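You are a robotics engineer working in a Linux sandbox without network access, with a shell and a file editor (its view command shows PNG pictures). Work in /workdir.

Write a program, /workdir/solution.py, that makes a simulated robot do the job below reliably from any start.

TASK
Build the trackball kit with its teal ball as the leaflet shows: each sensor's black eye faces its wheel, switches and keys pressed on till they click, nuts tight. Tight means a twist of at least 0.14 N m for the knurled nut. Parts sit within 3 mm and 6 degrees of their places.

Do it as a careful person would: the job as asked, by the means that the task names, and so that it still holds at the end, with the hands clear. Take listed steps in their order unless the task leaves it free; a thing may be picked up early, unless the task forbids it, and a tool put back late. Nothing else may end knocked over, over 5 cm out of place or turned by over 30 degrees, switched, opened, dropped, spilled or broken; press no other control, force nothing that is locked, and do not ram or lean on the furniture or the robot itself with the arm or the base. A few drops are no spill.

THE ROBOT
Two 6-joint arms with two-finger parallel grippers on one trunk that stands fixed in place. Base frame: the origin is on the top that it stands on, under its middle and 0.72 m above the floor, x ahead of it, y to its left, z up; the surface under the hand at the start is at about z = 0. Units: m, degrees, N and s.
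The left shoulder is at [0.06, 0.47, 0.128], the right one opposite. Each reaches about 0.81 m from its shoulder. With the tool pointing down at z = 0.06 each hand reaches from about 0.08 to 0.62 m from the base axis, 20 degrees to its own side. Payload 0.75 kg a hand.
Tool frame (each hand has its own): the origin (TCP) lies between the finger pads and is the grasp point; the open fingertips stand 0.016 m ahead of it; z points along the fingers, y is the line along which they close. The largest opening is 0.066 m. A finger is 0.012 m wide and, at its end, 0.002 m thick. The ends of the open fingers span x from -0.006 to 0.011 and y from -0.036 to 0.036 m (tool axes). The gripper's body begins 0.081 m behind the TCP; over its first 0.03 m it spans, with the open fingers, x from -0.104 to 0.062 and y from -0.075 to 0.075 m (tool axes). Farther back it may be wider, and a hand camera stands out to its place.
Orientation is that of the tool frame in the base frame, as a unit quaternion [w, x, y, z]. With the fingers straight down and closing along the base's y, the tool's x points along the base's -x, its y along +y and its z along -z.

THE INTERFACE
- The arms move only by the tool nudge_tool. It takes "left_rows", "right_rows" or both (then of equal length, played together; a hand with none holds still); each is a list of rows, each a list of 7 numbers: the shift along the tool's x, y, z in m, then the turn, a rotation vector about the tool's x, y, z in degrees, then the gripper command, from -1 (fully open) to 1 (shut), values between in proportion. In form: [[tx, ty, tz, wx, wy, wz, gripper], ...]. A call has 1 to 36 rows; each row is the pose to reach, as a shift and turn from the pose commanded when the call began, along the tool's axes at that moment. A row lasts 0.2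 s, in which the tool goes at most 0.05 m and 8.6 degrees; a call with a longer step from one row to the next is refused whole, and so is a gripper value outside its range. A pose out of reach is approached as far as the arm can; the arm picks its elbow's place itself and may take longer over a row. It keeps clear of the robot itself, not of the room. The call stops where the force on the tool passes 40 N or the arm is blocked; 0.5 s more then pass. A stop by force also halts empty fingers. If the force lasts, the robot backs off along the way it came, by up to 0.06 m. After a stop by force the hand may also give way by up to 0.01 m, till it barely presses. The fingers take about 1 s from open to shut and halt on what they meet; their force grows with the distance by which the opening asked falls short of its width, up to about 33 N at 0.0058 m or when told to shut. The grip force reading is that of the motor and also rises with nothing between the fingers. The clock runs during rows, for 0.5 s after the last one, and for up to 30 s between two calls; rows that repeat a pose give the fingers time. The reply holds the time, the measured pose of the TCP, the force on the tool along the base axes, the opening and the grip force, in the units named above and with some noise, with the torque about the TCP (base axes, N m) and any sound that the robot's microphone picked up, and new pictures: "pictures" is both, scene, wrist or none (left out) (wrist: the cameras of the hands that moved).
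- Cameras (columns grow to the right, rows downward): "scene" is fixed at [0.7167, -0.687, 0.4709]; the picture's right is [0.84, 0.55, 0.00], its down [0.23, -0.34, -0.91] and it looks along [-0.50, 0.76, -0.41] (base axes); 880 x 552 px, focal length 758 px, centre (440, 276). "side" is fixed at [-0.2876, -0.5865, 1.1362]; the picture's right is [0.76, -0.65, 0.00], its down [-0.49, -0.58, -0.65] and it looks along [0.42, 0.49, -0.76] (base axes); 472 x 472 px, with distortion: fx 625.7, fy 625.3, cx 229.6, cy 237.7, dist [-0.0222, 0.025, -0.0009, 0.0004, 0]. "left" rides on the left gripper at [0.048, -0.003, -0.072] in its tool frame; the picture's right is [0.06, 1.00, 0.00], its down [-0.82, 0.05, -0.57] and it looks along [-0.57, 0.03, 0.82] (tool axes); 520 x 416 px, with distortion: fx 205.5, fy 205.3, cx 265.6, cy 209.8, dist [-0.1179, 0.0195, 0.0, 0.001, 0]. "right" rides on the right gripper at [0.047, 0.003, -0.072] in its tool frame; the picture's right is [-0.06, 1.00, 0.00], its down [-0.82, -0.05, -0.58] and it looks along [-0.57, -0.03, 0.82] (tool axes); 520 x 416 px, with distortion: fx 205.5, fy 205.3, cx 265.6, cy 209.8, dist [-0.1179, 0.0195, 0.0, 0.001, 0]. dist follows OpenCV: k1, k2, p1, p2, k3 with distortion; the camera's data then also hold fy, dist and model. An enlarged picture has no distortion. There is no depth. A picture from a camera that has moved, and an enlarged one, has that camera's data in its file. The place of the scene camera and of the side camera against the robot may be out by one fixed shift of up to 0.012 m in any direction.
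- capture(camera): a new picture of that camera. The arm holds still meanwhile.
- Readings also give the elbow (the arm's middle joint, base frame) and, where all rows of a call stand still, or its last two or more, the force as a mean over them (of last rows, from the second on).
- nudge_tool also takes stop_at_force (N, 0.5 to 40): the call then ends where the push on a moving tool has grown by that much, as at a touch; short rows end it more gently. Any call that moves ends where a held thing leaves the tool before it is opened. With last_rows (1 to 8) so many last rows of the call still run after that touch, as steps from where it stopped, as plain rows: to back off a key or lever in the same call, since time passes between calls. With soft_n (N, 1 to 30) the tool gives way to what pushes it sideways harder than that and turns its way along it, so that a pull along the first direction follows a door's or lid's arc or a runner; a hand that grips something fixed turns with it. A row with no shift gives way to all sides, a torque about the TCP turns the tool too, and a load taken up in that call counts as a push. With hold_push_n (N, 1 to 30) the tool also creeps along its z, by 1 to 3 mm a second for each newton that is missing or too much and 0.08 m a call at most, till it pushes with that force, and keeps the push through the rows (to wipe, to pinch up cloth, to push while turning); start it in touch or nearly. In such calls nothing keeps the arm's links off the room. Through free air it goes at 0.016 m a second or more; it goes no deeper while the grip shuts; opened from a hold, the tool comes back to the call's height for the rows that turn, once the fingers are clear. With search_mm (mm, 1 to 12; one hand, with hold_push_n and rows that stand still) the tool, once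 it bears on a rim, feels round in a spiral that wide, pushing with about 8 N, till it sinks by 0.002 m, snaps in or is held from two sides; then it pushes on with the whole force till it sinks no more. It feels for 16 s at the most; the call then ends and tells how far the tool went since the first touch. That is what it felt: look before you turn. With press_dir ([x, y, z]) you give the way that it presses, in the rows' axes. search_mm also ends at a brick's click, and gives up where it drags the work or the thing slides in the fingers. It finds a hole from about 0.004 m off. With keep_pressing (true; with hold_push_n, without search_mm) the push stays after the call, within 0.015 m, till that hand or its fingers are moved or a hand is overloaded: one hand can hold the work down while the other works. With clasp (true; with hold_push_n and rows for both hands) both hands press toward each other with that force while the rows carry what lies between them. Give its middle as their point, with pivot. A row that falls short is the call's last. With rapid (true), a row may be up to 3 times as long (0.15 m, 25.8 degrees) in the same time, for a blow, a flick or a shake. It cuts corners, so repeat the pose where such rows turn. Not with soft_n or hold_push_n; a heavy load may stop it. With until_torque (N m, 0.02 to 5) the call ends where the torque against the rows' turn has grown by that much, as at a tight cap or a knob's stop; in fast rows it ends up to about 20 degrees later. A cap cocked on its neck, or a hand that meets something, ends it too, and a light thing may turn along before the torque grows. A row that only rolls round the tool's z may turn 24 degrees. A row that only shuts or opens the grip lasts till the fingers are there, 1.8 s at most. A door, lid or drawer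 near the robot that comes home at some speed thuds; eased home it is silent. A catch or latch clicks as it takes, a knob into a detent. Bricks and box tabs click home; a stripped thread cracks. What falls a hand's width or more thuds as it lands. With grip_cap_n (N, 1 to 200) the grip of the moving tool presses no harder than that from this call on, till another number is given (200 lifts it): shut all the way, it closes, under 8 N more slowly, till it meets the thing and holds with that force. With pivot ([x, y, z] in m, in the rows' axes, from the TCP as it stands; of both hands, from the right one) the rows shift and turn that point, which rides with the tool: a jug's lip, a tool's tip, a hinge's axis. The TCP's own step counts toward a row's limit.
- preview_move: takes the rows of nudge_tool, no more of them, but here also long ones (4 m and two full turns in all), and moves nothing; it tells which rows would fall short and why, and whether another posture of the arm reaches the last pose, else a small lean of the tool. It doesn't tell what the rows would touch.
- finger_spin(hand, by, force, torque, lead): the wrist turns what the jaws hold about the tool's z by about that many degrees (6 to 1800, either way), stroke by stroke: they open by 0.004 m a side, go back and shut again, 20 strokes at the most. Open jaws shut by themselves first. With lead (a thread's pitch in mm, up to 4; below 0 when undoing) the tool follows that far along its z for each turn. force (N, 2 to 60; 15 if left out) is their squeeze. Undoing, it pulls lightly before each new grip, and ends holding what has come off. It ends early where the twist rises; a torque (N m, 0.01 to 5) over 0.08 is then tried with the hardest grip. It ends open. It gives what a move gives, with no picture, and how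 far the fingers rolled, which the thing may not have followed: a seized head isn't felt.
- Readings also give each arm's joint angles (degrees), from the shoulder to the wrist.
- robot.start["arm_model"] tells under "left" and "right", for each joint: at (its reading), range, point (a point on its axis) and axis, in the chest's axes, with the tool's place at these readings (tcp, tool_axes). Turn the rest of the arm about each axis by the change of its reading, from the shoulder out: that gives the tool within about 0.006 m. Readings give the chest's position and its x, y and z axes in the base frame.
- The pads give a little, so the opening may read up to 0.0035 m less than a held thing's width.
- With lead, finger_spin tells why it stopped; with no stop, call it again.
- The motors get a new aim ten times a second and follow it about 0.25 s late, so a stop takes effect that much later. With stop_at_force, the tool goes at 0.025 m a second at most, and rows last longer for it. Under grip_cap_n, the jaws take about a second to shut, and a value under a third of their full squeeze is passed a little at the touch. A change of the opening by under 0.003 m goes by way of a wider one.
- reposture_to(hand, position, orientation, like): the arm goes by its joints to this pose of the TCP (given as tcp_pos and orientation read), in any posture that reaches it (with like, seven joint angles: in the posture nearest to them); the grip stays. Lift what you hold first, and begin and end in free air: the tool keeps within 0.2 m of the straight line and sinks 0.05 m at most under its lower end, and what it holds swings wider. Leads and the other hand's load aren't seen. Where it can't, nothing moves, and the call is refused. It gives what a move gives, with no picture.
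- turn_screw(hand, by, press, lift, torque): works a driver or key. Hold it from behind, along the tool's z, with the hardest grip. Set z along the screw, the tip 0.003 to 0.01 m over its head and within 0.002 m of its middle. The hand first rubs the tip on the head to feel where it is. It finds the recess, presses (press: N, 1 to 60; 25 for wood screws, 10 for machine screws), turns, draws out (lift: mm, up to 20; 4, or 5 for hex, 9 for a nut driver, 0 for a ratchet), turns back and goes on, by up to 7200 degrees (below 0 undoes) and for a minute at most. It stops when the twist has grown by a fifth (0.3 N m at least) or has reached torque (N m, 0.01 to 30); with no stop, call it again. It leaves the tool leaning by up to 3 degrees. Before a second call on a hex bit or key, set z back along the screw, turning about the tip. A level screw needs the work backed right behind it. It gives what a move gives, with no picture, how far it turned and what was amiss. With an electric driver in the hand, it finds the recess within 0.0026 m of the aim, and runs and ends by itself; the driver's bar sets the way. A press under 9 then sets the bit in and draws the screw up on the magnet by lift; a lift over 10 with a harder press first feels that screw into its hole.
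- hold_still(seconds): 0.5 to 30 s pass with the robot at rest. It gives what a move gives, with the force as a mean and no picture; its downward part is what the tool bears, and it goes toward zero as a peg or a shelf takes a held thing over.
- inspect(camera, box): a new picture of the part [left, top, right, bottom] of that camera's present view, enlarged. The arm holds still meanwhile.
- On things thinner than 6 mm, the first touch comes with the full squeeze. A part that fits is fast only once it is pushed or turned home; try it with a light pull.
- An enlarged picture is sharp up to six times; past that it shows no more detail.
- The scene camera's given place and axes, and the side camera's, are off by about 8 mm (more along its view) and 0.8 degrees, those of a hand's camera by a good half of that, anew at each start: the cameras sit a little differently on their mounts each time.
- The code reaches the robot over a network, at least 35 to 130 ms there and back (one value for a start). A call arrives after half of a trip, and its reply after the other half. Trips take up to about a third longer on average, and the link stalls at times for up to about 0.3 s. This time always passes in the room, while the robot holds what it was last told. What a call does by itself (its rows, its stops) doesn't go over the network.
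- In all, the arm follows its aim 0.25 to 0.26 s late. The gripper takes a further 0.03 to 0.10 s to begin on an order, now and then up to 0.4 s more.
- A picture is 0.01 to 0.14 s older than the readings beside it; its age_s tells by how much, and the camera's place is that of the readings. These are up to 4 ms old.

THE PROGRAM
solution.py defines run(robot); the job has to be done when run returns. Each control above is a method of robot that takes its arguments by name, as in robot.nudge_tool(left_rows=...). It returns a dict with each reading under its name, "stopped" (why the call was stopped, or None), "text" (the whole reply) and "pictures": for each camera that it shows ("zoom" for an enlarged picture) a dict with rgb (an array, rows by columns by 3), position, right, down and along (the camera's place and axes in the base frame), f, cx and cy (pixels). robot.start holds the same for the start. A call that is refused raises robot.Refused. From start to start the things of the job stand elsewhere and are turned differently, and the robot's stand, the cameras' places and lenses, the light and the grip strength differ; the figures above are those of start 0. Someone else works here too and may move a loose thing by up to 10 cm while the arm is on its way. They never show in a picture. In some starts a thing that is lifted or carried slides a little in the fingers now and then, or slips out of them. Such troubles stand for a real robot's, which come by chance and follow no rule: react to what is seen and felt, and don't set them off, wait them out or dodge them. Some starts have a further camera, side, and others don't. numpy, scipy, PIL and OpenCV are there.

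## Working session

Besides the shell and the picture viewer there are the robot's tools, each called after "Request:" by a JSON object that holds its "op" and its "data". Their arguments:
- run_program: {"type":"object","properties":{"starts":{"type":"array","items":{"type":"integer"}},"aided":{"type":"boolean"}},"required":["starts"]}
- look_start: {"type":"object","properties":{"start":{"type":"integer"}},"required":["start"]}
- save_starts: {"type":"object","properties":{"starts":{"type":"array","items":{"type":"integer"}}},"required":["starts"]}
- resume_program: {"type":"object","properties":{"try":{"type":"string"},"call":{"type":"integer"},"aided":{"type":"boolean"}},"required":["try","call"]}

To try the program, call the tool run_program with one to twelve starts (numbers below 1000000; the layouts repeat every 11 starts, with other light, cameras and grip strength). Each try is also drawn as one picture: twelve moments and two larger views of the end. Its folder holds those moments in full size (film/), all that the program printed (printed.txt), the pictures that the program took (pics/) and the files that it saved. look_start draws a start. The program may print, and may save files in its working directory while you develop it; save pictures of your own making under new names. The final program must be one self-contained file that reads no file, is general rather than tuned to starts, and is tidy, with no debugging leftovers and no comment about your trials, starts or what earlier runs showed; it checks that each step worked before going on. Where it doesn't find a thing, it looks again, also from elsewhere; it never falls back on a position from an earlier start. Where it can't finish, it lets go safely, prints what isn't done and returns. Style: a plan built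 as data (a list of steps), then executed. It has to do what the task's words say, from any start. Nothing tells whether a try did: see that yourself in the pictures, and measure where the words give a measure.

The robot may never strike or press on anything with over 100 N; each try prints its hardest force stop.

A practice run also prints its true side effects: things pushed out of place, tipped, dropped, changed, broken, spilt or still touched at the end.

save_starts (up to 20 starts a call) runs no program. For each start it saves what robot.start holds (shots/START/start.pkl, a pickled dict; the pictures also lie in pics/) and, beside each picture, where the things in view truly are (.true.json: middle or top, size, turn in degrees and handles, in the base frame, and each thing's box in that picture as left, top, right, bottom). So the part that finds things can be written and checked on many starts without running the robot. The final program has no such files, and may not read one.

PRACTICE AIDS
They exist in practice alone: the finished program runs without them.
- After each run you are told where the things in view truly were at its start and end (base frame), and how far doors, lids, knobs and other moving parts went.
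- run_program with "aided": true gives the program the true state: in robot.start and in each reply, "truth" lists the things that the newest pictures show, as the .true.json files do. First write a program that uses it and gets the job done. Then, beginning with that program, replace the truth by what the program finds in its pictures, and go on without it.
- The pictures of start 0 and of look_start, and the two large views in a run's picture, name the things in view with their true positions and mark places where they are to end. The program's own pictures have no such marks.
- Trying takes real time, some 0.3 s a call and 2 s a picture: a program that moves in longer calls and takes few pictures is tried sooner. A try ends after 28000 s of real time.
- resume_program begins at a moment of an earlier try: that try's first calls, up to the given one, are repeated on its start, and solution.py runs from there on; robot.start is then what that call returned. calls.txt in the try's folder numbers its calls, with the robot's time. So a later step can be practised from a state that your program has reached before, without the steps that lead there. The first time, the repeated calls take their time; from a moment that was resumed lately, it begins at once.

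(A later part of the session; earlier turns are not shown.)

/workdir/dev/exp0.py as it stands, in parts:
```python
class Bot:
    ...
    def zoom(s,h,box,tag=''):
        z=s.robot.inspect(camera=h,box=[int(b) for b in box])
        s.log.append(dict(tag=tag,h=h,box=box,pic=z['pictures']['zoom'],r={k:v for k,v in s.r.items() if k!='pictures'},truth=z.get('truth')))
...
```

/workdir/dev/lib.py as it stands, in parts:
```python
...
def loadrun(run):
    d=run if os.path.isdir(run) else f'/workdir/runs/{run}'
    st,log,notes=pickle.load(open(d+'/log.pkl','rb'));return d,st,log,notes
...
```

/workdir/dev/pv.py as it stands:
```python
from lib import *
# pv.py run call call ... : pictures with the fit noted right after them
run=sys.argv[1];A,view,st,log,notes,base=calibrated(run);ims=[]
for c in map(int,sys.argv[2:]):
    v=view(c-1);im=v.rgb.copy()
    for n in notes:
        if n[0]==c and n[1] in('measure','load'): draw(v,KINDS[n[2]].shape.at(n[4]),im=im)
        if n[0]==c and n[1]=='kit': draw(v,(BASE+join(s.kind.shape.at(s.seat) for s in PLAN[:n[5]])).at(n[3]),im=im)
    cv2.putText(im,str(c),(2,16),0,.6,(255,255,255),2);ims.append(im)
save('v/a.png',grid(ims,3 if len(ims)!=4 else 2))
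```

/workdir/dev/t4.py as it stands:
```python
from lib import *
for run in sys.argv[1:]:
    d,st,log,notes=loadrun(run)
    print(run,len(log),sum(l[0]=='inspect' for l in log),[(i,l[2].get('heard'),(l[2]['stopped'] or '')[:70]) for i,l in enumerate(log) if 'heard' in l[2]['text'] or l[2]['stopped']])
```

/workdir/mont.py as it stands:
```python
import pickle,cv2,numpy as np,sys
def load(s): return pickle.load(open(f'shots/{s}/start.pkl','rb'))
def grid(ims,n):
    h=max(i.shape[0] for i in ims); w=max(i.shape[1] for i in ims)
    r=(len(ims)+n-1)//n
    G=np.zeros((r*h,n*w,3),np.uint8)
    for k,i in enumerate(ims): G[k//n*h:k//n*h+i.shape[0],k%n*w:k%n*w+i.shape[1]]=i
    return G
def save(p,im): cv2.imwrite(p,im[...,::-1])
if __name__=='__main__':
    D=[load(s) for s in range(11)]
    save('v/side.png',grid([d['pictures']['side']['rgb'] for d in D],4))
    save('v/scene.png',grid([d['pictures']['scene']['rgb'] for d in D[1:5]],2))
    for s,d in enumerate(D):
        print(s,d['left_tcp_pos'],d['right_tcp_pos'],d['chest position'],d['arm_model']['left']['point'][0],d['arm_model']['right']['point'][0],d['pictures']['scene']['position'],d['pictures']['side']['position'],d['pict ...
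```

```bash
cd /workdir; ls runs | tail -6; ls runs/018_start102; cat runs/018_start102/printed.txt | tail; tail -3 runs/018_start102/calls.txt; python dev/t4.py 018_start100 018_start101 018_start105; python dev/lg.py 018_start101 "key,plate,nut,ring,ball,rest" | cut -c1-2600
```

```text
018_start100
018_start101
018_start102
018_start103
018_start105
018_start108
calls.txt
film
film.png
pics
printed.txt
solution.py
155 198.1 s nudge_tool
156 198.2 s inspect
157 198.2 s inspect
018_start100 1108 408 [(703, 'snap', ''), (741, 'snap', ''), (783, 'snap', ''), (824, 'snap', ''), (911, None, 'the arm has no room for the strokes'), (984, None, 'the arm has no room for the strokes')]
018_start101 858 268 [(437, 'snap', ''), (476, 'snap', ''), (511, 'snap', ''), (551, 'snap', ''), (639, None, 'the arm has no room for the strokes'), (709, None, 'the twist at the wrist rose to the torque asked for'), (798, 'thud', '')]
018_start105 1179 342 [(463, 'snap', ''), (465, 'pop', ''), (500, 'snap', ''), (543, 'snap', ''), (573, 'snap', ''), (613, 'snap', ''), (706, None, 'the arm has no room for the strokes'), (747, None, 'the twist at the wrist rose to the torque asked for')]

== red key right c2 w26 g7.0 7.0  @487; meas 0.84 z-1.2 [1.6 0.6 -1.8 1.0 -0.3 -0.5] @490; meas 0.83 z-1.6 [0.1 0.1 -0.4 -0.1 1.6 0.8] @492; meas 0.78 z-1.0 [-0.3 0.1 0.6 -0.2 0.0 -0.3] @497; grasp [-0.9 0.1 0.0 -0.0 -1.6 -0.5]; shut 25.7; load 0.66 [0.5 0.1 -0.3 -1.2 1.9 -0.2] @503; kit 0.64 [0.4 1.1 1.2 0.0 -0.1 -0.3]; load 0.72 [0.6 -0.1 -0.2 -0.6 6.2 0.3] @507; kit 0.64 [-0.1 -0.4 0.0 0.0 -0.0 -0.0]; sink p0(0.4 -0.3 9.1); p0(0.5 0.3 6.8); p0(0.2 -0.3 3.0); p0(0.4 -0.4 0.8); p0(0.3 -0.4 -0.1); p2(0.4 -0.3 -0.1); p4(0.4 -0.2 -0.1); p6(0.4 -0.1 -0.1); load 0.73 [0.7 -0.0 -0.4 -0.6 6.1 0.4] @517; INFO ('left',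 np.float64(-0.09719968495243592), 'snap'); kit 0.66 [0.6 0.2 -0.6 -0.2 0.4 -0.0]; meas 0.84 z38.8 [0.0 -0.1 1.2 1.3 -0.1 0.1] @523; SEATED [0.1 0.0 1.2 0.0 1.3 0.1]; 
== yellow key right c2 w26 g7.0 7.0  @523; meas 0.86 z-1.4 [-0.1 0.1 -1.6 0.6 -1.5 -0.1] @526; meas 0.84 z-2.0 [0.3 0.1 -0.6 -0.7 1.1 0.0] @528; meas 0.76 z-1.1 [-0.2 0.2 0.9 -0.1 -0.1 -0.2] @533; grasp [0.5 -1.0 0.1 1.0 -0.8 0.4]; shut 25.6; load 0.78 [0.6 -0.1 0.2 0.3 0.7 -0.2] @539; kit 0.64 [-0.2 -0.7 0.7 -0.4 -0.1 0.0]; load 0.79 [0.6 -0.2 0.3 0.5 0.8 -0.1] @545; kit 0.66 [-0.1 0.2 0.2 0.0 -0.0 0.1]; sink p0(0.2 -0.0 10.9); p0(0.5 0.5 8.6); p0(0.2 -0.1 5.7); p0(0.2 0.5 3.4); p0(0.4 0.5 1.5); p0(0.1 0.4 0.1); p2(0.1 0.4 0.1); p4(0.1 0.6 0.1); p6(0.0 0.6 0.1); load 0.79 [0.7 -0.1 0.3 0.4 1.3 -0.1] @556; INFO ('left', np.float64(0.08122755430876083), 'snap'); kit 0.66 [0.4 0.8 0.0 -0.1 -0.1 -0.1]; meas 0.84 z38.2 [0.2 0.1 0.2 0.7 0.1 -0.3] @562; SEATED [-0.1 0.2 0.2 -0.2 0.7 -0.3]; 
== top plate left c2 w20.6 g7.0 7.0  @562; meas 0.80 z0.4 [-0.3 1.0 -0.2 -0.1 -1.2 -0.0] @568; meas 0.84 z0.5 [0.5 -0.3 0.1 0.1 -0.1 -0.1] @570; meas 0.80 z0.9 [-0.2 -0.2 0.4 0.0 0.1 0.2] @575; grasp [-0.9 0.5 -1.2 -0.3 -0.2 0.0]; shut 20.1; load 0.78 [0.4 -0.1 -1.5 -0.3 0.6 0.0] @582; kit 0.67 [-0.7 0.2 0.0 -0.0 -0.1 -0.2]; load 0.79 [0.3 0.0 -1.5 -0.3 0.6 0.0] @585; kit 0.65 [0.2 -0.0 -0.2 0.1 0.1 0.0]; sink p0(2.3 1.4 27.8); p2(-0.5 -0.3 26.7); p2(0.9 1.1 21.8); p2(-0.2 0.5 17.3); p2(0.2 -0.2 13.1); p2(-0.7 1.0 7.4); p2(-0.1 0.1 2.9); p2(-0.1 0.2 -0.4); p2(-0.5 0.8 -1.6); p4(-0.4 0.7 -1.6); p6(-0.2 0.3 -1.7); load 0.78 [-0.1 0.5 -3.4 -3.6 -1.4 -0.1] @598; INFO ('left', np.float64(-1.7124551316297953), ''); kit 0.65 [-0.0 -0.1 0.0 -0.0 -0.3 0.1]; meas 0.84 z47.9 [0.4 -0.5 0.1 -0.1 -0.3 0.1] @604; SEATED [0.5 0.4 0.1 0.3 -0.1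 0.1]; 
== first nut left c2 w22 g7.0 7.0  @604; meas 0.62 z-5.4 [0.5 -0.3 -5.6 -0.5 -0.4 0.4] @607; meas 0.64 z-4.7 [-0.2 -0.1 0.8 -0.0 0.2 0.1] @609; meas 0.60 z-3.8 [0.2 -0.2 0.9 0.3 0.2 0.0] @614; grasp [1.6 0.6 -0.3 -0.3 -0.8 -0.2]; shut 19.4; load 0.71 [-2.9 -0.1 -0.9 0.8 0.2 -8.3] @621; kit 0.69 [0.2 -0.0 0.7 0.5 -0.1 -0.1]; load 0.55 [-3.2 -0.0 -0.7 0.4 -0.3 -8.7] @627; kit 0.66 [0.2 -0.3 0.3 0.1 -0.0 0.0]; sink p0(-1.2 -0.9 17.2); p0(0.2 -0.3 14.4); p0(0.0 -0.2 11.4); p0(0.3 -0.7 9.0); p0(0.4 -0.8 6.5); p0(0.3 -0.5 3.4); p0(0.1 -0.8 1.3); p2(0.2 -0.8 1.3); p4(0.2 -0.8 1.2); p6(0.2 -0.8 1.2); load 0.53 [-3.3 0.0 -0.5 0.6 -0.8 -9.0] @639; INFO ('left', np.float64(1.08415347724997), ''); spin time: 986.6 334.0 50.1 61.4; kit 0.73 [-1.0 0.1 -1.0 0.0 0.3 0.1]; meas 0.66 z58.9 [-1.5 1.5 1.2 -1.5 0.6 10.4] @646; SEATED [-1.5 -1.6 1.2 -0.6 -1.5 10.4]; 
== second nut left c13 w22 g7.0 7.0 RELAY 120.0 9.0 @646; meas 0.52 z-5.0 [1.6 -0.3 -5.1 0.3 -0.1 0.3] @650; meas 0.65 z-4.3 [0.2 -0.2 0.8 -0.4 0.1 -0.3] @652; meas 0.64 z-3.3 [-0.1 0.2 1.0 0.1 0.1 0.1] @657; grasp [-0.7 0.1 0.0 -0.5 -0.0 0.1]; shut 20.5; load 0.66 [-0.4 0.2 -0.1 0.0 0.9 0.0] @662; sink p0(0.1 0.7 6.8); p0(0.3 0.9 4.6); p0(0.4 1.0 1.6); p0(-0.4 0.6 -0.9); p0(1.1 0.9 -3.6); 
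== second nut right c2 w22 g7.0 7.0  @672; meas 0.63 z-3.6 [0.1 0.9 0.1 -0.2 0.3 -0.6] @678; meas 0.60 z-2.9 [0.0 0.1 0.6 0.5 0.6 0.5] @680; meas 0.42 z-2.4 [0.0 0.1 0.6 0.1 -0.1 0.1] @684; grasp [-0.6 0.6 -0.6 -0.9 -0.8 0.2]; shut 20.4; load 0.67 [-0.7 -0.2 -0.9 -1.0 -1.0 0.1] @690; kit 0.65 [0.4 -0.6 -0.4 0.2 0.6 0.1]; load 0.68 [-0.7 -0.2 -1.0 -0.9 -1.1 0.1] @696; kit 0.64 [0.1 0.0 0.1 0.0 -0.1 0.0]; sink p0(-0.2 0.6 19.3); p0(-0.4 0.2 17.2); p0(0.0 0.8 14.4); p0(-0.4 0.6 12.1); p0(0.0 1.0 10.1); p0(0.0 1.0 7.8); p0(0.3 1.1 4.8); p0(-0.4 0.8 2.9); p2(-0.5 0.8 2.9); p4(-0.5 0.8 2.9); p6(-0.5 0.8 2.8); load 0.70 [-1.3 -0.4 -0.8 0.1 -0.4 -4.5] @709; INFO ('left', np.float64(2.714329967730322), ''); spin time: 1134.4 329.2 -62.6 53.0; kit 0.59 [-2.4 -4.3 0.5 0.4 -0.4 -0.8]; meas 0.73 z59.6 [2.5 0.1 1.5 -0.8 0.2 7.2] @716; SEATED [-0.2 2.5 1.5 -0.2 -0.8 7.2]; 
== ring left c2 w7.6 g7.0 7.0  @716; meas 0.82 z1.7 [-0.3 0.7 1.4 0.0 0.4 0.0] @720; meas 0.82 z1.5 [-0.3 0.3 -0.1 0.1 -0.1 0.0] @722; meas 0.77 z1.7 [0.1 0.1 0.2 0.2 -0.1 0.1] @726; grasp [0.5 0.4 -0.3 0.1 0.5 -0.0]; shut 6.0; load 0.78 [1.1 -0.0 -0.6 0.2 -0.4 -2.2] @732; kit 0.59 [0.4 0.4 -0.3 -0.0 -1.1 0.3]; load 0.79 [1.0 -0.0 -0.6 0.2 -0.7 -2.1] @740; kit 0.59 [-0.1 -0.1 -0.0 -0.1 -0.3 0.0]; sink p0(-0.4 -0.8 8.1); p0(1.3 -0.2 6.5); p0(0.1 -0.3 3.4); p0(1.7 0.0 1.7); p0(0.7 0.3 -0.1); p2(0.7 -0.3 -0.5); p4(0.9 -0.6 -1.0); p6(0.9 -0.7 -1.0); load 0.77 [1.2 0.1 -1.7 -1.5 -0.1 -2.3] @750; INFO ('left', np.float64(-0.9051737450126467), ''); kit 0.61 [1.2 -0.8 0.4 0.4 0.9 -0.2]; meas 0.81 z58.1 [0.8 -0.2 0.2 -0.2 0.9 0.3] @756; SEATED [0.2 0.8 0.2 -0.9 -0.2 0.3]; 
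== ball right c10 w52 g7.0 2.5  @756; meas 0.62 z23.3 [-0.6 0.5 -2.8 0.2 0.1 2.3] @762; meas 0.57 z23.6 [0.5 -0.2 0.4 -0.2 -0.0 -0.3] @764; meas 0.55 z24.5 [0.1 0.3 0.9 0.1 -0.1 -0.2] @771; grasp [0.3 -0.7 -0.1 0.1 0.2 0.1]; shut 50.6; load 0.75 [-0.3 -0.1 -0.3 1.3 1.1 0.1] @777; kit 0.61 [-0.2 -0.5 1.0 0.5 0.5 -0.4]; load 0.78 [-0.3 -0.1 -0.3 1.6 1.1 0.9] @781; kit 0.57 [0.1 -0.3 -0.2 -0.0 -0.1 -0.1]; kit 0.42 [-1.0 1.0 -1.9 -0.2 -0.2 0.0]; meas 0.24 z55.9 [-0.2 -0.6 1.6 -1.5 0.4 0.4] @791; SETBACK ('the teal ball is not where it was seen',) @791; INFO ('follow', 0.2788220578185967, array([ 0.3, -0.5, -1.6,  0. , -0. ,  0. ])); SETBACK ('the base was not found',) @795; INFO ('follow', 0.2745759326788555, array([-0.1, -0.4, -1.8,  0. ,  0. ,  0. ])); SETBACK ('the base was not found',) @797; 
== wrist rest right c2 w38 g7.0 7.0  @798; meas 0.87 z-2.4 [-0.0 -0.8 -3.2 -1.0 -0.5 -0.2] @802; meas 0.79 z-2.0 [-0.6 0.2 0.4 0.5 0.0 0.1] @804; meas 0.73 z-1.9 [0.8 1.3 0.2 0.4 0.2 0.1] @809; grasp [0.0 0.3 -0.1 -0.3 -0.2 -0.0]; shut 37.2; load 0.76 [1.2 0.2 1.3 -2.3 -1.2 -0.7] @816; kit 0.67 [0.3 -1.4 0.7 -0.5 0.1 -0.1]; load 0.78 [1.2 -0.0 1.2 -1.8 -1.5 -0.8] @823; kit 0.60 [1.0 0.4 -0.6 -0.0 -0.3 0.2]; sink p0(1.7 -0.2 14.4); p0(0.7 0.6 11.1); p2(0.6 0.3 10.5); p4(0.7 0.6 10.2); p4(0.3 0.2 8.0); p6(0.2 0.2 7.8); load 0.85 [0.2 0.1 -0.2 -0.4 -2.6 0.1] @831; INFO ('left', np.float64(9.344935509601058), ''); load 0.83 [0.0 0.0 -0.2 -0.3 -2.6 0.1] @837; kit 0.65 [-0.8 0.0 0.4 -0.0 0.2 -0.1]; sink p0(-0.1 0.1 12.3); p0(0.4 1.1 10.7); p0(0.3 1.3 9.3); p0(0.4 1.6 8.5); p0(-0.8 -0.1 6.2); p0(-0.6 -0.2 3.7); p2(-0.5 -0.0 3.1); p2(-1.1 -0.0 -0.2); p2(-1.1 0.5 -1.2); p4(-1.0 0.5 -1.2); p6(-1.0 0.5 -1.3); load 0.83 [0.3 0.2 -0.2 -0.7 -3.1 0.1] @850; INFO ('left', np.float64(-1.2235555748806703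), ''); kit 0.70 [0.5 -0.5 0.3 -0.2 0.0 0.3]; meas 0.84 z15.3 [-1.3 -0.0 -1.5 0.2 -1.4 0.0] @856; SEATED [0.1 -1.3 -1.5 1.4 0.3 0.0]; CPU (165.12804776700003,); 
```

View /workdir/runs/018_start101/film.png

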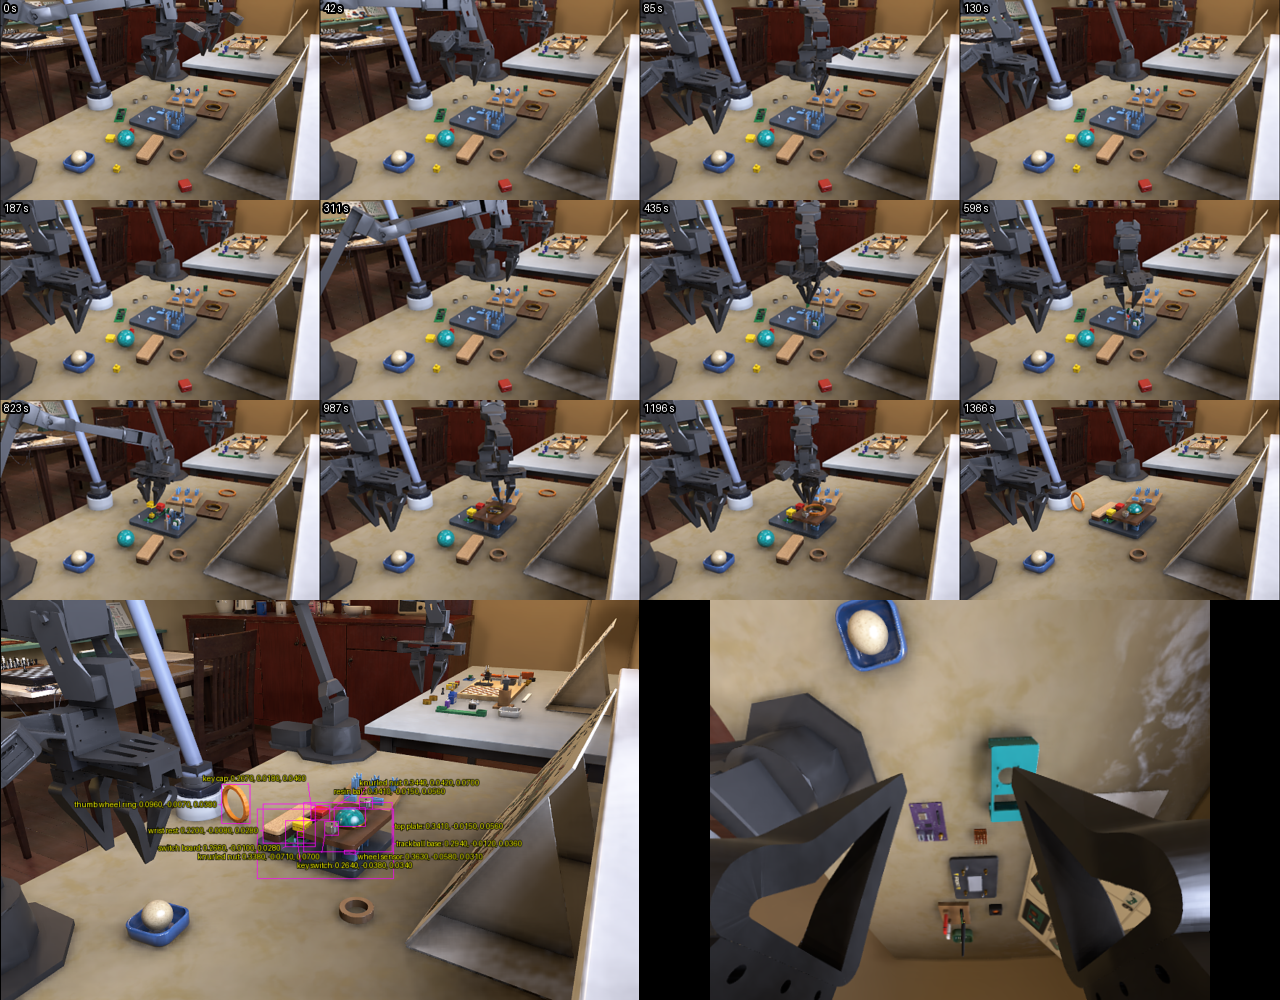

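```bash
cd /workdir; free -m; cat /sys/fs/cgroup/memory.max /sys/fs/cgroup/memory.peak /sys/fs/cgroup/memory.events 2>/dev/null; df -h /workdir | tail -1; ls -la runs/018_start103 runs/018_start108 runs/018_start102 | head -40; ls -la --time-style=full-iso runs/018_start10*/film.png; python - <<'E'
import cv2,glob
f=sorted(glob.glob('/workdir/runs/018_start101/pics/*zoom.png'));print(len(f),{cv2.imread(x).shape for x in f[::10]})
E
python dev/pv.py 018_start101 781 782 790 791
```

```text
               total        used        free      shared  buff/cache   available
Mem:            3984         362        3501          13         344        3622
Swap:              0           0           0
/dev/vda        252G  2.6G   79G   4% /
runs/018_start102:
total 1664
drwxr-xr-x  4 agent agent    4096 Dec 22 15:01 .
drwxr-xr-x 48 agent agent    4096 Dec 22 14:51 ..
-rw-r--r--  1 agent agent    3171 Jan  1  1970 calls.txt
drwxr-xr-x  2 agent agent    4096 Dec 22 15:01 film
-rw-r--r--  1 agent agent 1591138 Jan  1  1970 film.png
drwxr-xr-x  2 agent agent   12288 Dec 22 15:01 pics
-rw-r--r--  1 agent agent       0 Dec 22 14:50 printed.txt
-rw-r--r--  1 agent agent   81245 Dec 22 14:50 solution.py

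runs/018_start103:
total 112
drwxr-xr-x  4 agent agent  4096 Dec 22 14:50 .
drwxr-xr-x 48 agent agent  4096 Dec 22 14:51 ..
drwxr-xr-x  2 agent agent 12288 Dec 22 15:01 .link
drwxr-xr-x  2 agent agent 12288 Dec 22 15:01 pics
-rw-r--r--  1 agent agent     0 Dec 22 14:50 printed.txt
-rw-r--r--  1 agent agent 81245 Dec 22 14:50 solution.py

runs/018_start108:
total 104
drwxr-xr-x  4 agent agent  4096 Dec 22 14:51 .
drwxr-xr-x 48 agent agent  4096 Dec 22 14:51 ..
drwxr-xr-x  2 agent agent 12288 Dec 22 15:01 .link
drwxr-xr-x  2 agent agent  4096 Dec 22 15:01 pics
-rw-r--r--  1 agent agent     0 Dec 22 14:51 printed.txt
-rw-r--r--  1 agent agent 81245 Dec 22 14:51 solution.py
-rw-r--r-- 1 agent agent 1694220 1970-01-01 00:00:00.000000000 +0000 runs/018_start100/film.png
-rw-r--r-- 1 agent agent 1659450 1970-01-01 00:00:00.000000000 +0000 runs/018_start101/film.png
-rw-r--r-- 1 agent agent 1591138 1970-01-01 00:00:00.000000000 +0000 runs/018_start102/film.png
-rw-r--r-- 1 agent agent 1433246 1970-01-01 00:00:00.000000000 +0000 runs/018_start105/film.png
268 {(417, 520, 3)}
```

View /workdir/v/a.png

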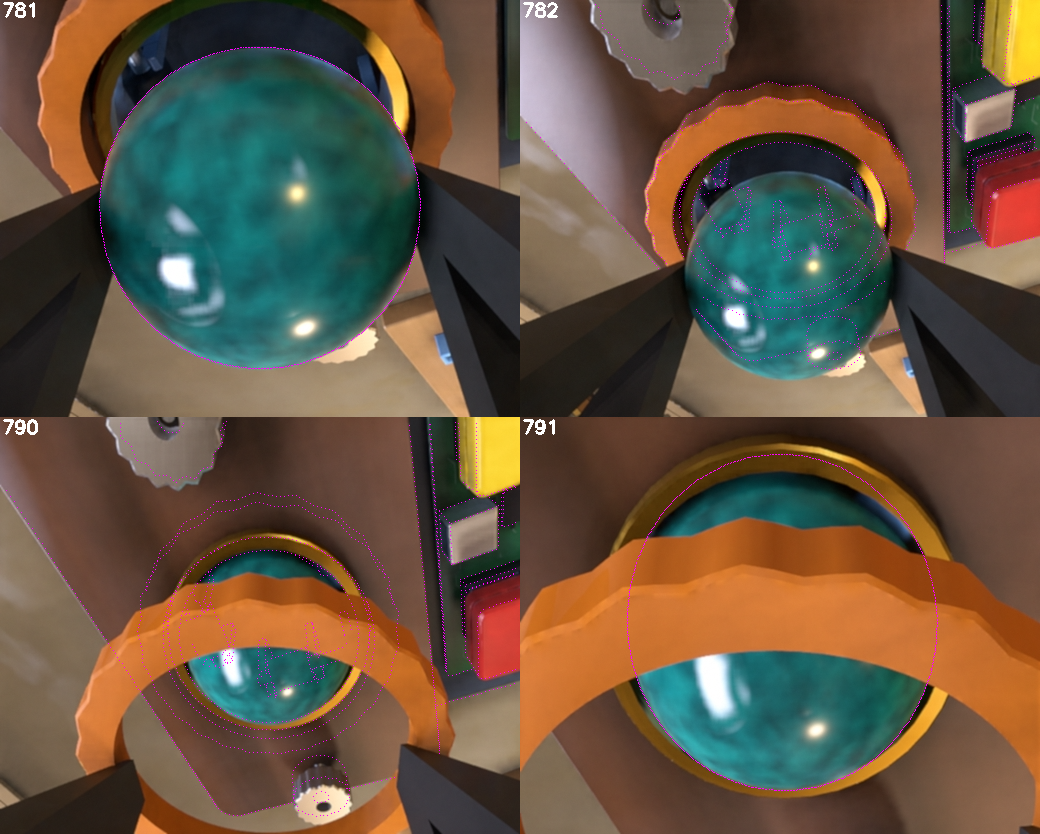

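```bash
cd /workdir; dmesg 2>/dev/null | tail -3; cat > dev/sp.py <<'E'
from lib import *
for run in sys.argv[1:]:
    d,st,log,notes=loadrun(run)
    for i,l in enumerate(log):
        if l[0]=='finger_spin':
            h=l[1]['hand'];r=l[2];prev=next(log[j][2] for j in range(i-1,0,-1) if 'time' in log[j][2] and h+'_tcp_pos' in log[j][2])
            print(run,i,{k:v for k,v in l[1].items()},'dt',round(r['time']-prev['time'],1),'d',np.round((np.array(r[h+'_tcp_pos'])-prev[h+'_tcp_pos'])*1e3,1),'roll',prev[h+'_joint angles'][-1],r[h+'_joint angles'][-1],'w',r[h+'_gripper_width'],{k:v for k,v in r.items() if not k.startswith(('left_','right_','chest','text','truth','pictures','time'))})
E
python dev/sp.py 018_start100 018_start101 018_start105; python dev/lg.py 018_start100 "sensor,nut,rest" | cut -c1-1500
```

```text
018_start100 911 {'hand': 'left', 'by': 1800, 'force': 20, 'torque': 0.2, 'lead': 2} dt 29.8 d [-2.7  2.8  0.5] roll 7.5 -175.2 w 0.0214 {'stopped': 'the arm has no room for the strokes', 'fingers rolled': 163.0, 'strokes': 5}
018_start100 981 {'hand': 'right', 'by': 1800, 'force': 20, 'torque': 0.2, 'lead': 2} dt 65.2 d [-1.3  0.4 -9.5] roll 6.5 147.1 w 0.0657 {'stopped': None, 'fingers rolled': 279.0, 'strokes': 5}
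018_start100 982 {'hand': 'right', 'by': 1800, 'force': 20, 'torque': 0.2, 'lead': 2} dt 65.1 d [-1.5 -2.4 -4.5] roll 147.1 171.9 w 0.0658 {'stopped': None, 'fingers rolled': 131.0, 'strokes': 3}
018_start100 983 {'hand': 'right', 'by': 1800, 'force': 20, 'torque': 0.2, 'lead': 2} dt 72.7 d [ 1.7  1.8 -0.3] roll 171.9 175.0 w 0.0657 {'stopped': None, 'fingers rolled': 20.0, 'strokes': 3}
018_start100 984 {'hand': 'right', 'by': 1800, 'force': 20, 'torque': 0.2, 'lead': 2} dt 33.5 d [-0.5 -1.5  0.3] roll 175.0 167.4 w 0.0205 {'stopped': 'the arm has no room for the strokes', 'fingers rolled': 3.0, 'strokes': 3}
018_start101 639 {'hand': 'left', 'by': 1800, 'force': 20, 'torque': 0.2, 'lead': 2} dt 35.3 d [-0.7  0.2  1.2] roll 3.0 -175.1 w 0.0209 {'stopped': 'the arm has no room for the strokes', 'fingers rolled': 153.0, 'strokes': 5}
018_start101 709 {'hand': 'right', 'by': 1800, 'force': 20, 'torque': 0.2, 'lead': 2} dt 41.8 d [-3.3  7.3 -7.6] roll -8.2 65.5 w 0.0653 {'stopped': 'the twist at the wrist rose to the torque asked for', 'fingers rolled': 12.0, 'strokes': 2}
018_start105 706 {'hand': 'left', 'by': 1800, 'force': 20, 'torque': 0.2, 'lead': 2} dt 39.7 d [-0.5  1.7  0.3] roll -2.4 -175.1 w 0.0211 {'stopped': 'the arm has no room for the strokes', 'fingers rolled': 104.0, 'strokes': 5}
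018_start105 747 {'hand': 'left', 'by': 1800, 'force': 20, 'torque': 0.2, 'lead': 2} dt 17.1 d [-4.7  0.4  0.7] roll 11.4 -90.0 w 0.0311 {'stopped': 'the twist at the wrist rose to the torque asked for', 'fingers rolled': 78.0, 'strokes': 2}

== first sensor right c2 w18 g7.0 7.0  @169; meas 0.78 z0.2 [0.5 0.4 0.2 1.9 0.1 -0.2] @174; meas 0.81 z0.2 [-0.3 0.2 -0.0 0.2 0.1 0.1] @176; meas 0.82 z0.1 [0.4 -0.1 -0.1 0.1 -0.1 -0.2] @182; grasp [0.4 0.6 0.4 -1.0 0.3 0.2]; shut 16.8; load 0.75 [0.9 -0.7 -0.3 1.2 1.6 0.4] @189; kit 0.74 [0.7 0.1 0.9 -0.1 -0.2 0.0]; load 0.77 [-0.6 -0.3 0.1 0.4 -1.2 0.2] @194; kit 0.72 [0.0 0.1 -0.3 0.0 -0.1 -0.1]; sink p0(-0.7 0.3 16.3); p0(0.4 0.9 15.2); p0(0.5 1.2 14.1); p0(0.5 0.9 13.0); p0(0.7 1.0 11.8); p2(0.8 1.1 11.0); p2(-0.4 0.0 6.2); p2(-0.4 0.1 2.4); p2(-0.2 0.7 -0.2); p4(0.0 0.5 -0.2); p6(0.1 0.6 -0.3); load 0.70 [-0.5 -0.2 0.2 0.3 -0.9 0.1] @207; INFO ('left', np.float64(-0.3448406632902774), ''); kit 0.74 [0.0 0.0 -0.2 -0.0 -0.0 -0.0]; meas 0.72 z16.2 [-0.2 0.3 -0.4 0.3 -0.4 -0.3] @213; SEATED [-0.3 -0.2 -0.3 0.4 0.3 -0.3]; 
== second sensor left c44 w18 g7.0 7.0 RELAY 153.0 95.0 @213; meas 0.53 z27.5 [0.3 0.5 -1.6 0.4 0.6 0.1] @219; meas 0.51 z27.9 [-0.1 -0.3 0.4 -0.0 -0.0 0.0] @221; meas 0.45 z28.8 [0.3 -0.3 1.0 -0.0 -0.1 0.0] @226; grasp [0.8 -0.1 0.2 0.0 0.2 0.1]; shut 17.0; load 0.78 [-1.1 0.0 0.2 -0.4 0.3 -0.3] @231; sink p0(1.4 -0.8 6.2); p0(1.2 -0.8 4.0); p0(1.5 -0.5 1.5); p0(0.9 -0.1 0.5); p2(0.9 0.0 0.5); p4(0.9 -0.0 0.4); 
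== second sensor left c23 w18 g7.0 7.0 RELAY 153.0 95.0 @242; meas 0.45 z6.4 [1.8 -0.3 -1.5 0.3 1.2 -0.3] @246; meas 0.40 z7.3 [-0.4 0.1 0.9 0.0 -0.2 -0.1] @248; SETBACK ('the sensor is not where it was seen',) @248; INFO ('follow', 0.5822866798260363, array([-1.2, -0.5, -0.3, -0. , -0. , -0. ])); INFO ('follow', 0.5900949780001891, array([ 0.1,  0.1, -0.2, -0. , -0. ,  0. ])); 
== second sensor left c23 w18 g7.0 7.0 RELAY 152.0 96.0 @382; meas 0.46 z6.5 [0.8 -0.2 -1.2 0.1 1.6 -0.2] @385; meas 0.41 z7.0 [-0.5 -0.1 0.5 0.0 -0.2 -0.0] @387; SETBACK ('the sensor is not where it was seen',) @387; INFO ('follow', 0.5506051467637291, array([-0.3, -0.1, -0.4, -0. ,  0. , -0. ])); INFO ('follow', 0.5932653809764242, array([-0. ,  0. , -0.4, -0. ,  0. ,  0. ])); SETBACK ('no hand can get hold of the sensor',) @514; 
== first nut left c2 w22 g7.0 7.0  @878; meas 0.74 z-2.6 [0.6 -0.9 -2.7 1.0 0.3 0.1] @881; meas 0.74 z-2.3 [0.1 -0.3 0.3 -0.4 -0.1 -0.1] @883; meas 0.76 z-1.6 [-0.1 -0.1 0.7 -0.2 0.1 0.0] @889; grasp [-1.3 -0.6 -0.2 0.5 -0.4 -0.2]; shut 20.6; load 0.81 [-0.2 -0.0 0.0 1.0 0.5 -0.6] @895; kit 0.75 [-0.3 0.5 0.0 0.2 0.2 -0.3]; load 0.81 [-0.2 -0.0 0.0 1.0 0.3 -0.6] @900; kit 0.75 [0.5 -0.0 1.0 -0.1 -0.1 0.4]; sink p0(-0.9 -0.7 16.7); p0(-0.9 -0.7 13.6); p0(-0.9 -0.6 11.0); p0(-0.3 -0.4 7.2); p0(-0.2 -0.5 4.3); p0(-0.2 -0.3 1.8); p2(-0.1 -0.3 1.8); p4(-0.0 -0.3 1.7); p6(-0.1 -0.4 1.7); load 0.81 [-0.3 0.0 0.1 0.7 1.3 -3.3] @911; INFO ('left', np.float64(1.6278468625647946), ''); spin time: 1426.1 353.5 59.5 60.8; kit 0.68 [0.1 -1.2 -0.8 0.2 0.1 -0.4]; meas 0.62 z62.2 [-0.4 0.4 4.2 -0.9 -0.1 7.2] @918; SEATED [-0.4 -0.4 4.2 0.0 -0.9 7.2]; 
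== second nut left c14 w22 g7.0 7.0 RELAY 141.0 2.0 @918; meas 0.76 z-3.4 [-0.0 -1.1 -3.4 1.1 0.4 -0.0] @922; meas 0.74 z-2.8 [-0.2 -0.6 0.5 -0.5 0.1 -0.0] @924; meas 0.76 z-2.5 [0.5 -0.0 0.3 -0.2 -0.1 -0.0] @929; grasp [1.2 0.5 0.1 -0.0 -0.1 -0.7]; shut 20.4; load 0.77 [0.0 0.2 0.4 -0.1 0.3 0.5] @934; sink p0(-0.0 1.1 3.9); p0(0.0 1.2 -0.3); p0(-0.1 1.0 -1.9); p2(0.0 0.7 -1.9); p4(0.1 0.5 -2.1); 
== second nut right c2 w22 g7.0 7.0  @944; meas 0.64 z-1.6 [-0.2 0.5 0.0 -0.8 -0.5 -1.7] @950; meas 0.57 z-1.3 [0.5 -0.4 0.3 -0.4 0.0 -0.1] @952; meas 0.71 z-4.0 [0.6 2.1 -2.7 0.2 0.2 0.0] @958; grasp [1.1 -0.1 -1.3 -0.3 -0.3 0.1]; shut 20.3; load 0.76 [0.7 0.1 -1.1 -0.7 -0.4 1.3] @965; kit 0.76 [0.7 0.9 0.1 0.1 0.0 0.2]; load 0.74 [0.7 -0.0 -1.1 -0.4 -0.4 1.4] @971; kit 0.72 [0.3 0.2 0.5 -0.2 -0.1 -0.2]; sink p0(-0.4 -0.6 17.5); p0(-0.4 -0.5 15.2); p0(-0.4 -0.6 13.2); p0(-0.6 -0.3 11.4); p0(-0.6 -0.6 9.9); p2(-0.5 -0.6 9.9); p4(-0.5 -0.5 9.9); p6(-0.4 -0.3 9.9); load 0.67 [0.8 -0.1 -1.2 0.1 -0.3 1.9] @981; INFO ('left', np.float64(9.960012218144925), ''); spin time: 1589.6 355.1 -56.5 58.7; spin time: 1654.7 353.6 -59.1 54.1; spin time: 1727.4 354.9 -57.2 53.7; spin time: 1760.9 354.3 -58.6 54.0; kit 0.74 [-1.3 -1.0 -0.4 0.4 0.0 -0.5]; meas 0.61 z61.8 [-0.2 0.8 3.8 -0.2 0.3 -1.1] @991; SEATED [-0.8 -0.2 3.8 -0.3 -0.2 -1.1]; 
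== wrist rest right c2 w38 g7.0 7.0  @1065; meas 0.84 z-1.2 [-0.3 -0.7 -1.5 -0.3 -0.2 -0.1] @1068; meas 0.79 z-1.2 [0.3 -0.3 0.0 -0.3 -0.2 -0.1] @1070; meas 0.71 z-1.3 [0.5 -0.8 -0.1 0.5 0.2 -0.1] @1075; grasp [0.0 0.6 0.1 0.2 0.0 -0.1]; shut 37.1; load 0.79 [-0.1 -0.6 0.7 0.6 -2.0 -0.6] @1083; kit 0.73 [0.9 -1.3 0.0 -0.3 -0.1 -0.0]; load 0.80 [-0.0 -0.5 0.7 0.2 -1.8 -0.5] @1088; kit 0.76 [-0.2 -0.5 0.4 -0.1 -0.2 0.3]; sink p0(0.6 0.3 12.0); p0(0.2 -0.8 8.5); p0(-0.2 0.7 7.1); p0(-0.6 0.1 3.7); p0(-0.6 0.9 1.7); p0(-0.4 0.4 -0.3); p2(-0.2 0.2 -0.6); p2(-0.2 0.4 -2.4); p4(-0.2 0.6 -2.9); p6(-0.2 0.6 -2.9); load 0.88 [-0.7 -0.4 -0.7 0.6 -3.4 -0.1] @1100; INFO ('left', np.float64(-1.5485564533469116), ''); kit 0.75 [1.1 2.5 -0.5 0.4 -0.0 -0.0]; meas 0.88 z14.5 [-1.2 -0.1 -1.4 -0.1 -1.0 -0.0] @1106; SEATED [0.1 -1.2 -1.4 1.0 -0.0 -0.0]; CPU (264.35459906600005,); 
```

```bash
cd /workdir; python dev/lg.py 018_start105 "red switch,nut,ring,rest" | cut -c1-1900 | head -8
```

```text
== red switch right c17 w14 g7.0 7.0  @431; meas 0.88 z2.1 [1.5 0.2 1.8 0.2 -0.8 0.5] @435; meas 0.86 z1.5 [-1.8 -0.9 -0.5 -0.7 0.0 0.1] @437; meas 0.90 z1.3 [1.0 1.5 -0.2 0.4 -0.1 -0.2] @443; grasp [0.9 -1.4 -1.6 -0.8 -0.3 0.1]; shut 12.9; load 0.88 [3.7 0.1 -0.8 -0.7 1.3 -0.6] @451; kit 0.66 [-0.5 -0.8 1.0 0.2 0.2 -0.5]; load 0.88 [3.9 0.1 -1.1 -0.6 1.5 -0.7] @456; kit 0.65 [0.2 0.3 0.3 0.1 0.2 0.1]; sink p0(0.2 -0.7 8.6); p0(0.9 -0.6 5.1); p0(-0.1 -0.2 2.0); p0(0.4 0.1 0.9); p2(0.8 0.2 0.8); p4(1.0 0.5 0.5); p6(0.9 0.5 0.1); load 0.85 [3.9 0.2 -1.0 -1.0 1.5 -0.6] @465; INFO ('left', np.float64(-0.0015218587293404084), 'snap'); kit 0.67 [0.8 -0.6 -0.5 0.2 -0.4 0.6]; meas 0.90 z27.0 [0.2 0.2 2.9 -1.0 0.1 -0.8] @471; SEATED [0.2 0.2 2.9 -1.0 0.1 -0.8]; 
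== first nut left c3 w22 g7.0 7.0  @674; meas 0.59 z-2.2 [-1.1 -1.4 -2.3 -0.2 -0.6 0.7] @678; meas 0.55 z-1.7 [-0.2 -0.1 0.5 -0.4 0.2 -0.1] @680; meas 0.64 z-1.4 [-0.3 -0.0 0.3 0.0 0.3 -0.1] @685; grasp [-0.2 -0.5 -0.5 0.5 -0.3 0.1]; shut 20.3; load 0.53 [0.6 0.5 0.1 0.0 -0.4 -1.0] @691; kit 0.70 [0.1 0.5 -0.2 0.5 -0.2 0.1]; load 0.51 [0.5 0.6 0.1 0.1 -0.6 -1.1] @695; kit 0.71 [-0.2 -1.0 2.1 -0.1 -0.2 -0.1]; sink p0(1.2 -0.1 17.5); p0(0.3 0.5 14.1); p0(0.7 1.4 9.3); p0(0.3 -0.2 5.9); p0(0.8 0.2 1.6); p0(0.6 0.1 -0.4); p2(0.6 -0.0 -0.4); p4(0.7 -0.1 -0.4); p6(0.6 -0.1 -0.4); load 0.59 [0.1 0.5 -0.0 0.3 -1.0 -5.6] @706; INFO ('left', np.float64(-0.28400149802773456), ''); spin time: 1060.7 238.8 8.3 59.8; kit 0.70 [-0.3 0.8 -2.3 0.1 0.5 0.2]; meas 0.58 z57.8 [-1.4 2.4 0.4 0.7 -1.1 -5.7] @713; SEATED [-1.4 2.4 0.4 0.7 -1.1 -5.7]; 
== second nut left c4 w22 g7.0 7.0  @713; meas 0.69 z-4.9 [2.0 0.2 -4.9 -0.2 0.2 -0.0] @717; meas 0.74 z-4.0 [0.5 -0.1 0.9 0.2 -0.2 0.1] @719; meas 0.67 z-3.1 [-0.1 0.3 0.9 0.3 -0.2 -0.1] @724; grasp [2.2 0.8 -0.3 -1.4 2.3 -0.1]; shut 19.8; load 0.59 [2.0 0.6 -0.6 -0.9 -0.9 2.4] @730; kit 0.69 [0.7 -3.1 0.9 0.7 -0.1 -0.3]; load 0.57 [2.2 0.6 -0.9 -1.1 -0.7 2.5] @737; kit 0.71 [-0.2 -0.1 -0.1 -0.1 0.1 0.0]; sink p0(-0.7 0.2 14.0); p0(0.6 -0.6 11.5); p0(0.1 0.1 6.2); p0(0.4 0.2 2.4); p0(0.6 0.2 1.4); p2(0.6 0.2 1.4); p4(0.6 0.2 1.4); p6(0.6 0.3 1.3); load 0.62 [1.6 0.7 -0.7 -1.2 -1.4 10.4] @747; INFO ('left', np.float64(1.1407743339121197), ''); spin time: 1132.1 352.1 7.9 60.5; kit 0.69 [-0.4 -0.1 -0.1 -0.2 0.1 0.0]; meas 0.64 z59.1 [-1.9 -0.6 0.6 -0.5 -0.7 3.6] @754; SEATED [-2.0 -0.6 0.6 -0.5 -0.7 3.6]; 
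== ring left c2 w7.6 g7.0 7.0  @754; meas 0.83 z1.7 [0.3 1.1 1.4 0.8 0.6 0.1] @758; meas 0.00 z1.6 [-2.1 2.8 -0.1 -0.0 -0.0 -0.2] @760; SETBACK ('the ring is not where it was seen',) @760; INFO ('follow', 0.5442851313541691, array([-0.9,  1.8,  1.2,  0. ,  0. ,  0. ])); INFO ('follow', 0.5465164670871321, array([ 1.4, -0.9, -0. ,  0. ,  0. , -0. ])); 
== ring left c3 w7.6 g7.0 7.0  @825; meas 0.83 z1.4 [-0.1 0.3 1.1 0.2 0.8 -0.0] @828; meas 0.79 z1.5 [0.6 0.2 0.0 0.2 -0.4 0.1] @830; meas 0.79 z1.9 [-0.4 -0.1 0.4 0.0 -0.1 0.1] @834; grasp [0.8 -2.3 -0.2 -0.3 0.5 0.3]; shut 6.9; load 0.73 [0.2 0.2 -0.3 -0.4 0.1 8.1] @840; kit 0.54 [-0.3 -0.2 0.4 0.4 0.0 -0.1]; load 0.77 [0.3 0.2 -0.5 -0.7 0.0 8.3] @844; kit 0.53 [0.2 0.1 0.3 0.2 0.1 0.1]; sink p0(0.2 -0.5 5.8); p0(0.9 0.2 1.4); p0(1.1 -0.2 -1.3); p2(1.1 -0.2 -1.4); p4(1.1 -0.2 -1.4); p6(1.1 0.0 -1.6); load 0.80 [0.2 0.1 -1.0 0.5 -0.9 8.3] @852; INFO ('left', np.float64(-1.1637807620274572), ''); kit 0.52 [0.6 -1.0 -0.1 0.5 0.2 -0.2]; meas 0.82 z58.2 [0.6 0.3 -0.3 -0.8 -0.6 -0.1] @858; SEATED [0.7 0.3 -0.3 -0.8 -0.6 -0.1]; 
== wrist rest right c2 w38 g7.0 7.0  @902; meas 0.84 z-2.9 [0.5 -0.6 -3.4 0.4 0.4 0.2] @905; meas 0.78 z-3.6 [1.4 -1.5 -0.7 0.2 0.2 0.1] @907; meas 0.78 z-3.4 [0.8 -1.5 0.3 -0.1 0.0 0.1] @912; grasp [-1.4 -0.1 -0.2 -0.8 -1.2 -0.3]; shut 37.0; load 0.81 [0.7 -0.1 -0.8 0.1 0.5 0.2] @918; kit 0.69 [-1.7 -0.7 1.1 -0.3 0.8 0.4]; load 0.80 [1.1 -0.0 -0.8 -0.0 0.3 0.2] @924; kit 0.64 [-0.2 0.5 -0.3 0.3 0.1 -0.3]; sink p0(1.0 -0.6 15.9); p0(0.4 -0.8 12.3); p0(0.6 -0.3 10.3); p0(0.6 -0.6 8.0); p2(0.6 -0.5 7.8); p4(0.8 -0.3 7.7); p6(0.8 -0.2 7.5); load 0.80 [1.4 -0.2 -1.1 0.5 0.6 0.1] @933; INFO ('left', np.float64(7.843663403511407), ''); load 0.82 [1.3 -0.0 -1.0 -0.0 0.8 0.2] @939; kit 0.61 [0.3 -0.0 0.2 0.0 -0.1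 -0.0]; sink p0(0.5 1.0 14.2); p0(0.4 0.4 12.7); p0(0.6 0.6 11.7); p0(0.7 0.8 10.5); p0(1.2 1.1 8.5); p0(0.5 1.0 7.4); p2(1.0 1.1 7.0); p2(1.7 0.5 5.8); p4(1.7 0.6 5.7); p6(1.7 0.5 5.7); load 0.82 [1.4 -0.2 -1.1 0.5 0.6 0.1] @951; INFO ('left', np.float64(5.845382895432685), ''); load 0.81 [1.3 -0.1 -1.0 0.2 0.7 0.2] @958; kit 0.61 [-0.4 -0.1 0.2 -0.1 0.2 0.1]; sink p0(-0.4 -0.4 14.2); p0(-0.2 0.0 11.9); p0(0.3 0.1 9.7); p0(0.2 -0.3 8.0); p2(0.3 -0.2 7.5); p4(0.5 0.1 7.5); p4(2.1 -0.5 5.6); p6(2.1 -0.5 5.6); load 0.82 [1.0 -0.2 -1.1 0.6 0.2 0.2] @968; INFO ('left', np.float64(5.740048349187575), ''); load 0.80 [1.0 -0.2 -1.0 0.4 0.2 0.2] @974; kit 0.62 [0.1 -0.1 0.4 -0.2 -0.1 0.2]; sink p0(-0.5 0.6 14.6); p0(-0.3 0.4 12.5); p0(-0.2 0.5 10.7); p0(-0.5 0.4 8.6); p0(0.6 0.6 6.9); p2(0.7 0.6 6.8); p4(0.7 0.6 6.8); p6(0.7 0.6 6.7); load 0.81 [1.0 -0.3 -1.1 0.7 -0.0 0.2] @984; INFO ('left', np.float64(6.744556158462629), ''); SETBACK ('the wrist rest does not go in',) @985; sink p0(-0.2 1.5 5.0); p0(-0.1 1.3 2.3); p0(-0.1 1.2 -0.7); p0(0.0 1.3 -2.7); p0(0.1 1.6 -3.6); 
== wrist rest right c2 w38 g7.0 7.0  @996; meas 0.83 z-3.2 [-0.6 1.6 -1.3 -1.0 -0.4 0.3] @999; meas 0.79 z-3.7 [1.1 -1.9 -0.5 0.0 0.2 0.1] @1001; meas 0.75 z-3.5 [1.4 -1.1 0.2 -0.1 0.1 0.1] @1006; grasp [-1.2 0.8 0.3 -0.7 -1.0 0.2]; shut 37.1; load 0.81 [0.5 -0.1 -0.7 0.1 0.4 0.6] @1012; kit 0.72 [-1.5 -0.4 0.9 -0.2 0.7 0.2]; load 0.81 [0.7 0.0 -0.7 -0.2 0.3 0.6] @1017; kit 0.62 [-0.1 0.2 0.2 0.2 0.0 -0.0]; sink p0(0.5 -0.1 13.4); p0(0.6 0.2 10.2); p0(0.0 -0.0 7.7); p2(0.2 0.2 7.6); p4(0.3 0.3 7.5); p6(0.3 0.3 7.5); load 0.82 [1.0 -0.2 -0.9 0.5 0.2 0.5] @1025; INFO ('left', np.float64(7.690647006299152), ''); load 0.81 [0.9 -0.0 -0.8 -0.1 0.4 0.5] @1031; kit 0.63 [-0.5 -0.0 -0.3 -0.0 0.2 -0.2]; sink p0(0.7 -0.3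 15.4); p0(0.6 -0.5 13.9); p0(0.7 -0.5 12.6); p0(0.3 -0.8 11.4); p0(0.3 -0.8 10.5); p2(0.2 -0.9 10.3); p2(0.3 -0.9 8.0); p4(0.3 -0.8 7.9); p6(0.3 -0.7 7.9); load 0.80 [1.0 -0.2 -0.9 0.6 0.4 0.5] @1042; INFO ('left', np.float64(7.993747421579421), ''); load 0.81 [0.9 -0.2 -0.8 0.4 0.4 0.5] @1049; kit 0.62 [0.2 -0.0 -0.1 0.1 0.0 0.0]; sink p0(1.2 -0.4 15.2); p0(-0.2 0.4 13.0); p0(0.6 -0.6 10.4); p0(-0.1 0.8 8.2); p2(0.0 1.0 8.1); p4(0.1 1.1 8.1); p6(0.4 1.0 8.0); load 0.81 [0.9 -0.3 -0.9 0.7 1.4 0.4] @1058; INFO ('left', np.float64(8.070123127535659), ''); load 0.80 [1.0 -0.1 -0.9 0.1 1.4 0.4] @1064; kit 0.61 [0.1 0.0 0.1 -0.3 0.0 0.4]; sink p0(1.4 0.3 15.9); p0(-0.2 0.3 13.2); p0(1.4 -0.5 11.3); p0(0.1 0.5 9.6); p0(-0.1 0.3 7.9); p2(0.3 0.5 7.8); p4(0.4 0.7 7.7); p6(0.5 0.7 7.7); load 0.81 [0.8 -0.2 -0.9 0.6 1.6 0.3] @1074; INFO ('left', np.float64(7.7442934247158846), ''); SETBACK ('the wrist rest does not go in',) @1075; sink p0(-0.9 1.2 4.6); p0(-1.0 1.2 1.0); p0(-1.2 1.2 -1.6); p0(-1.4 1.2 -3.3); 
```

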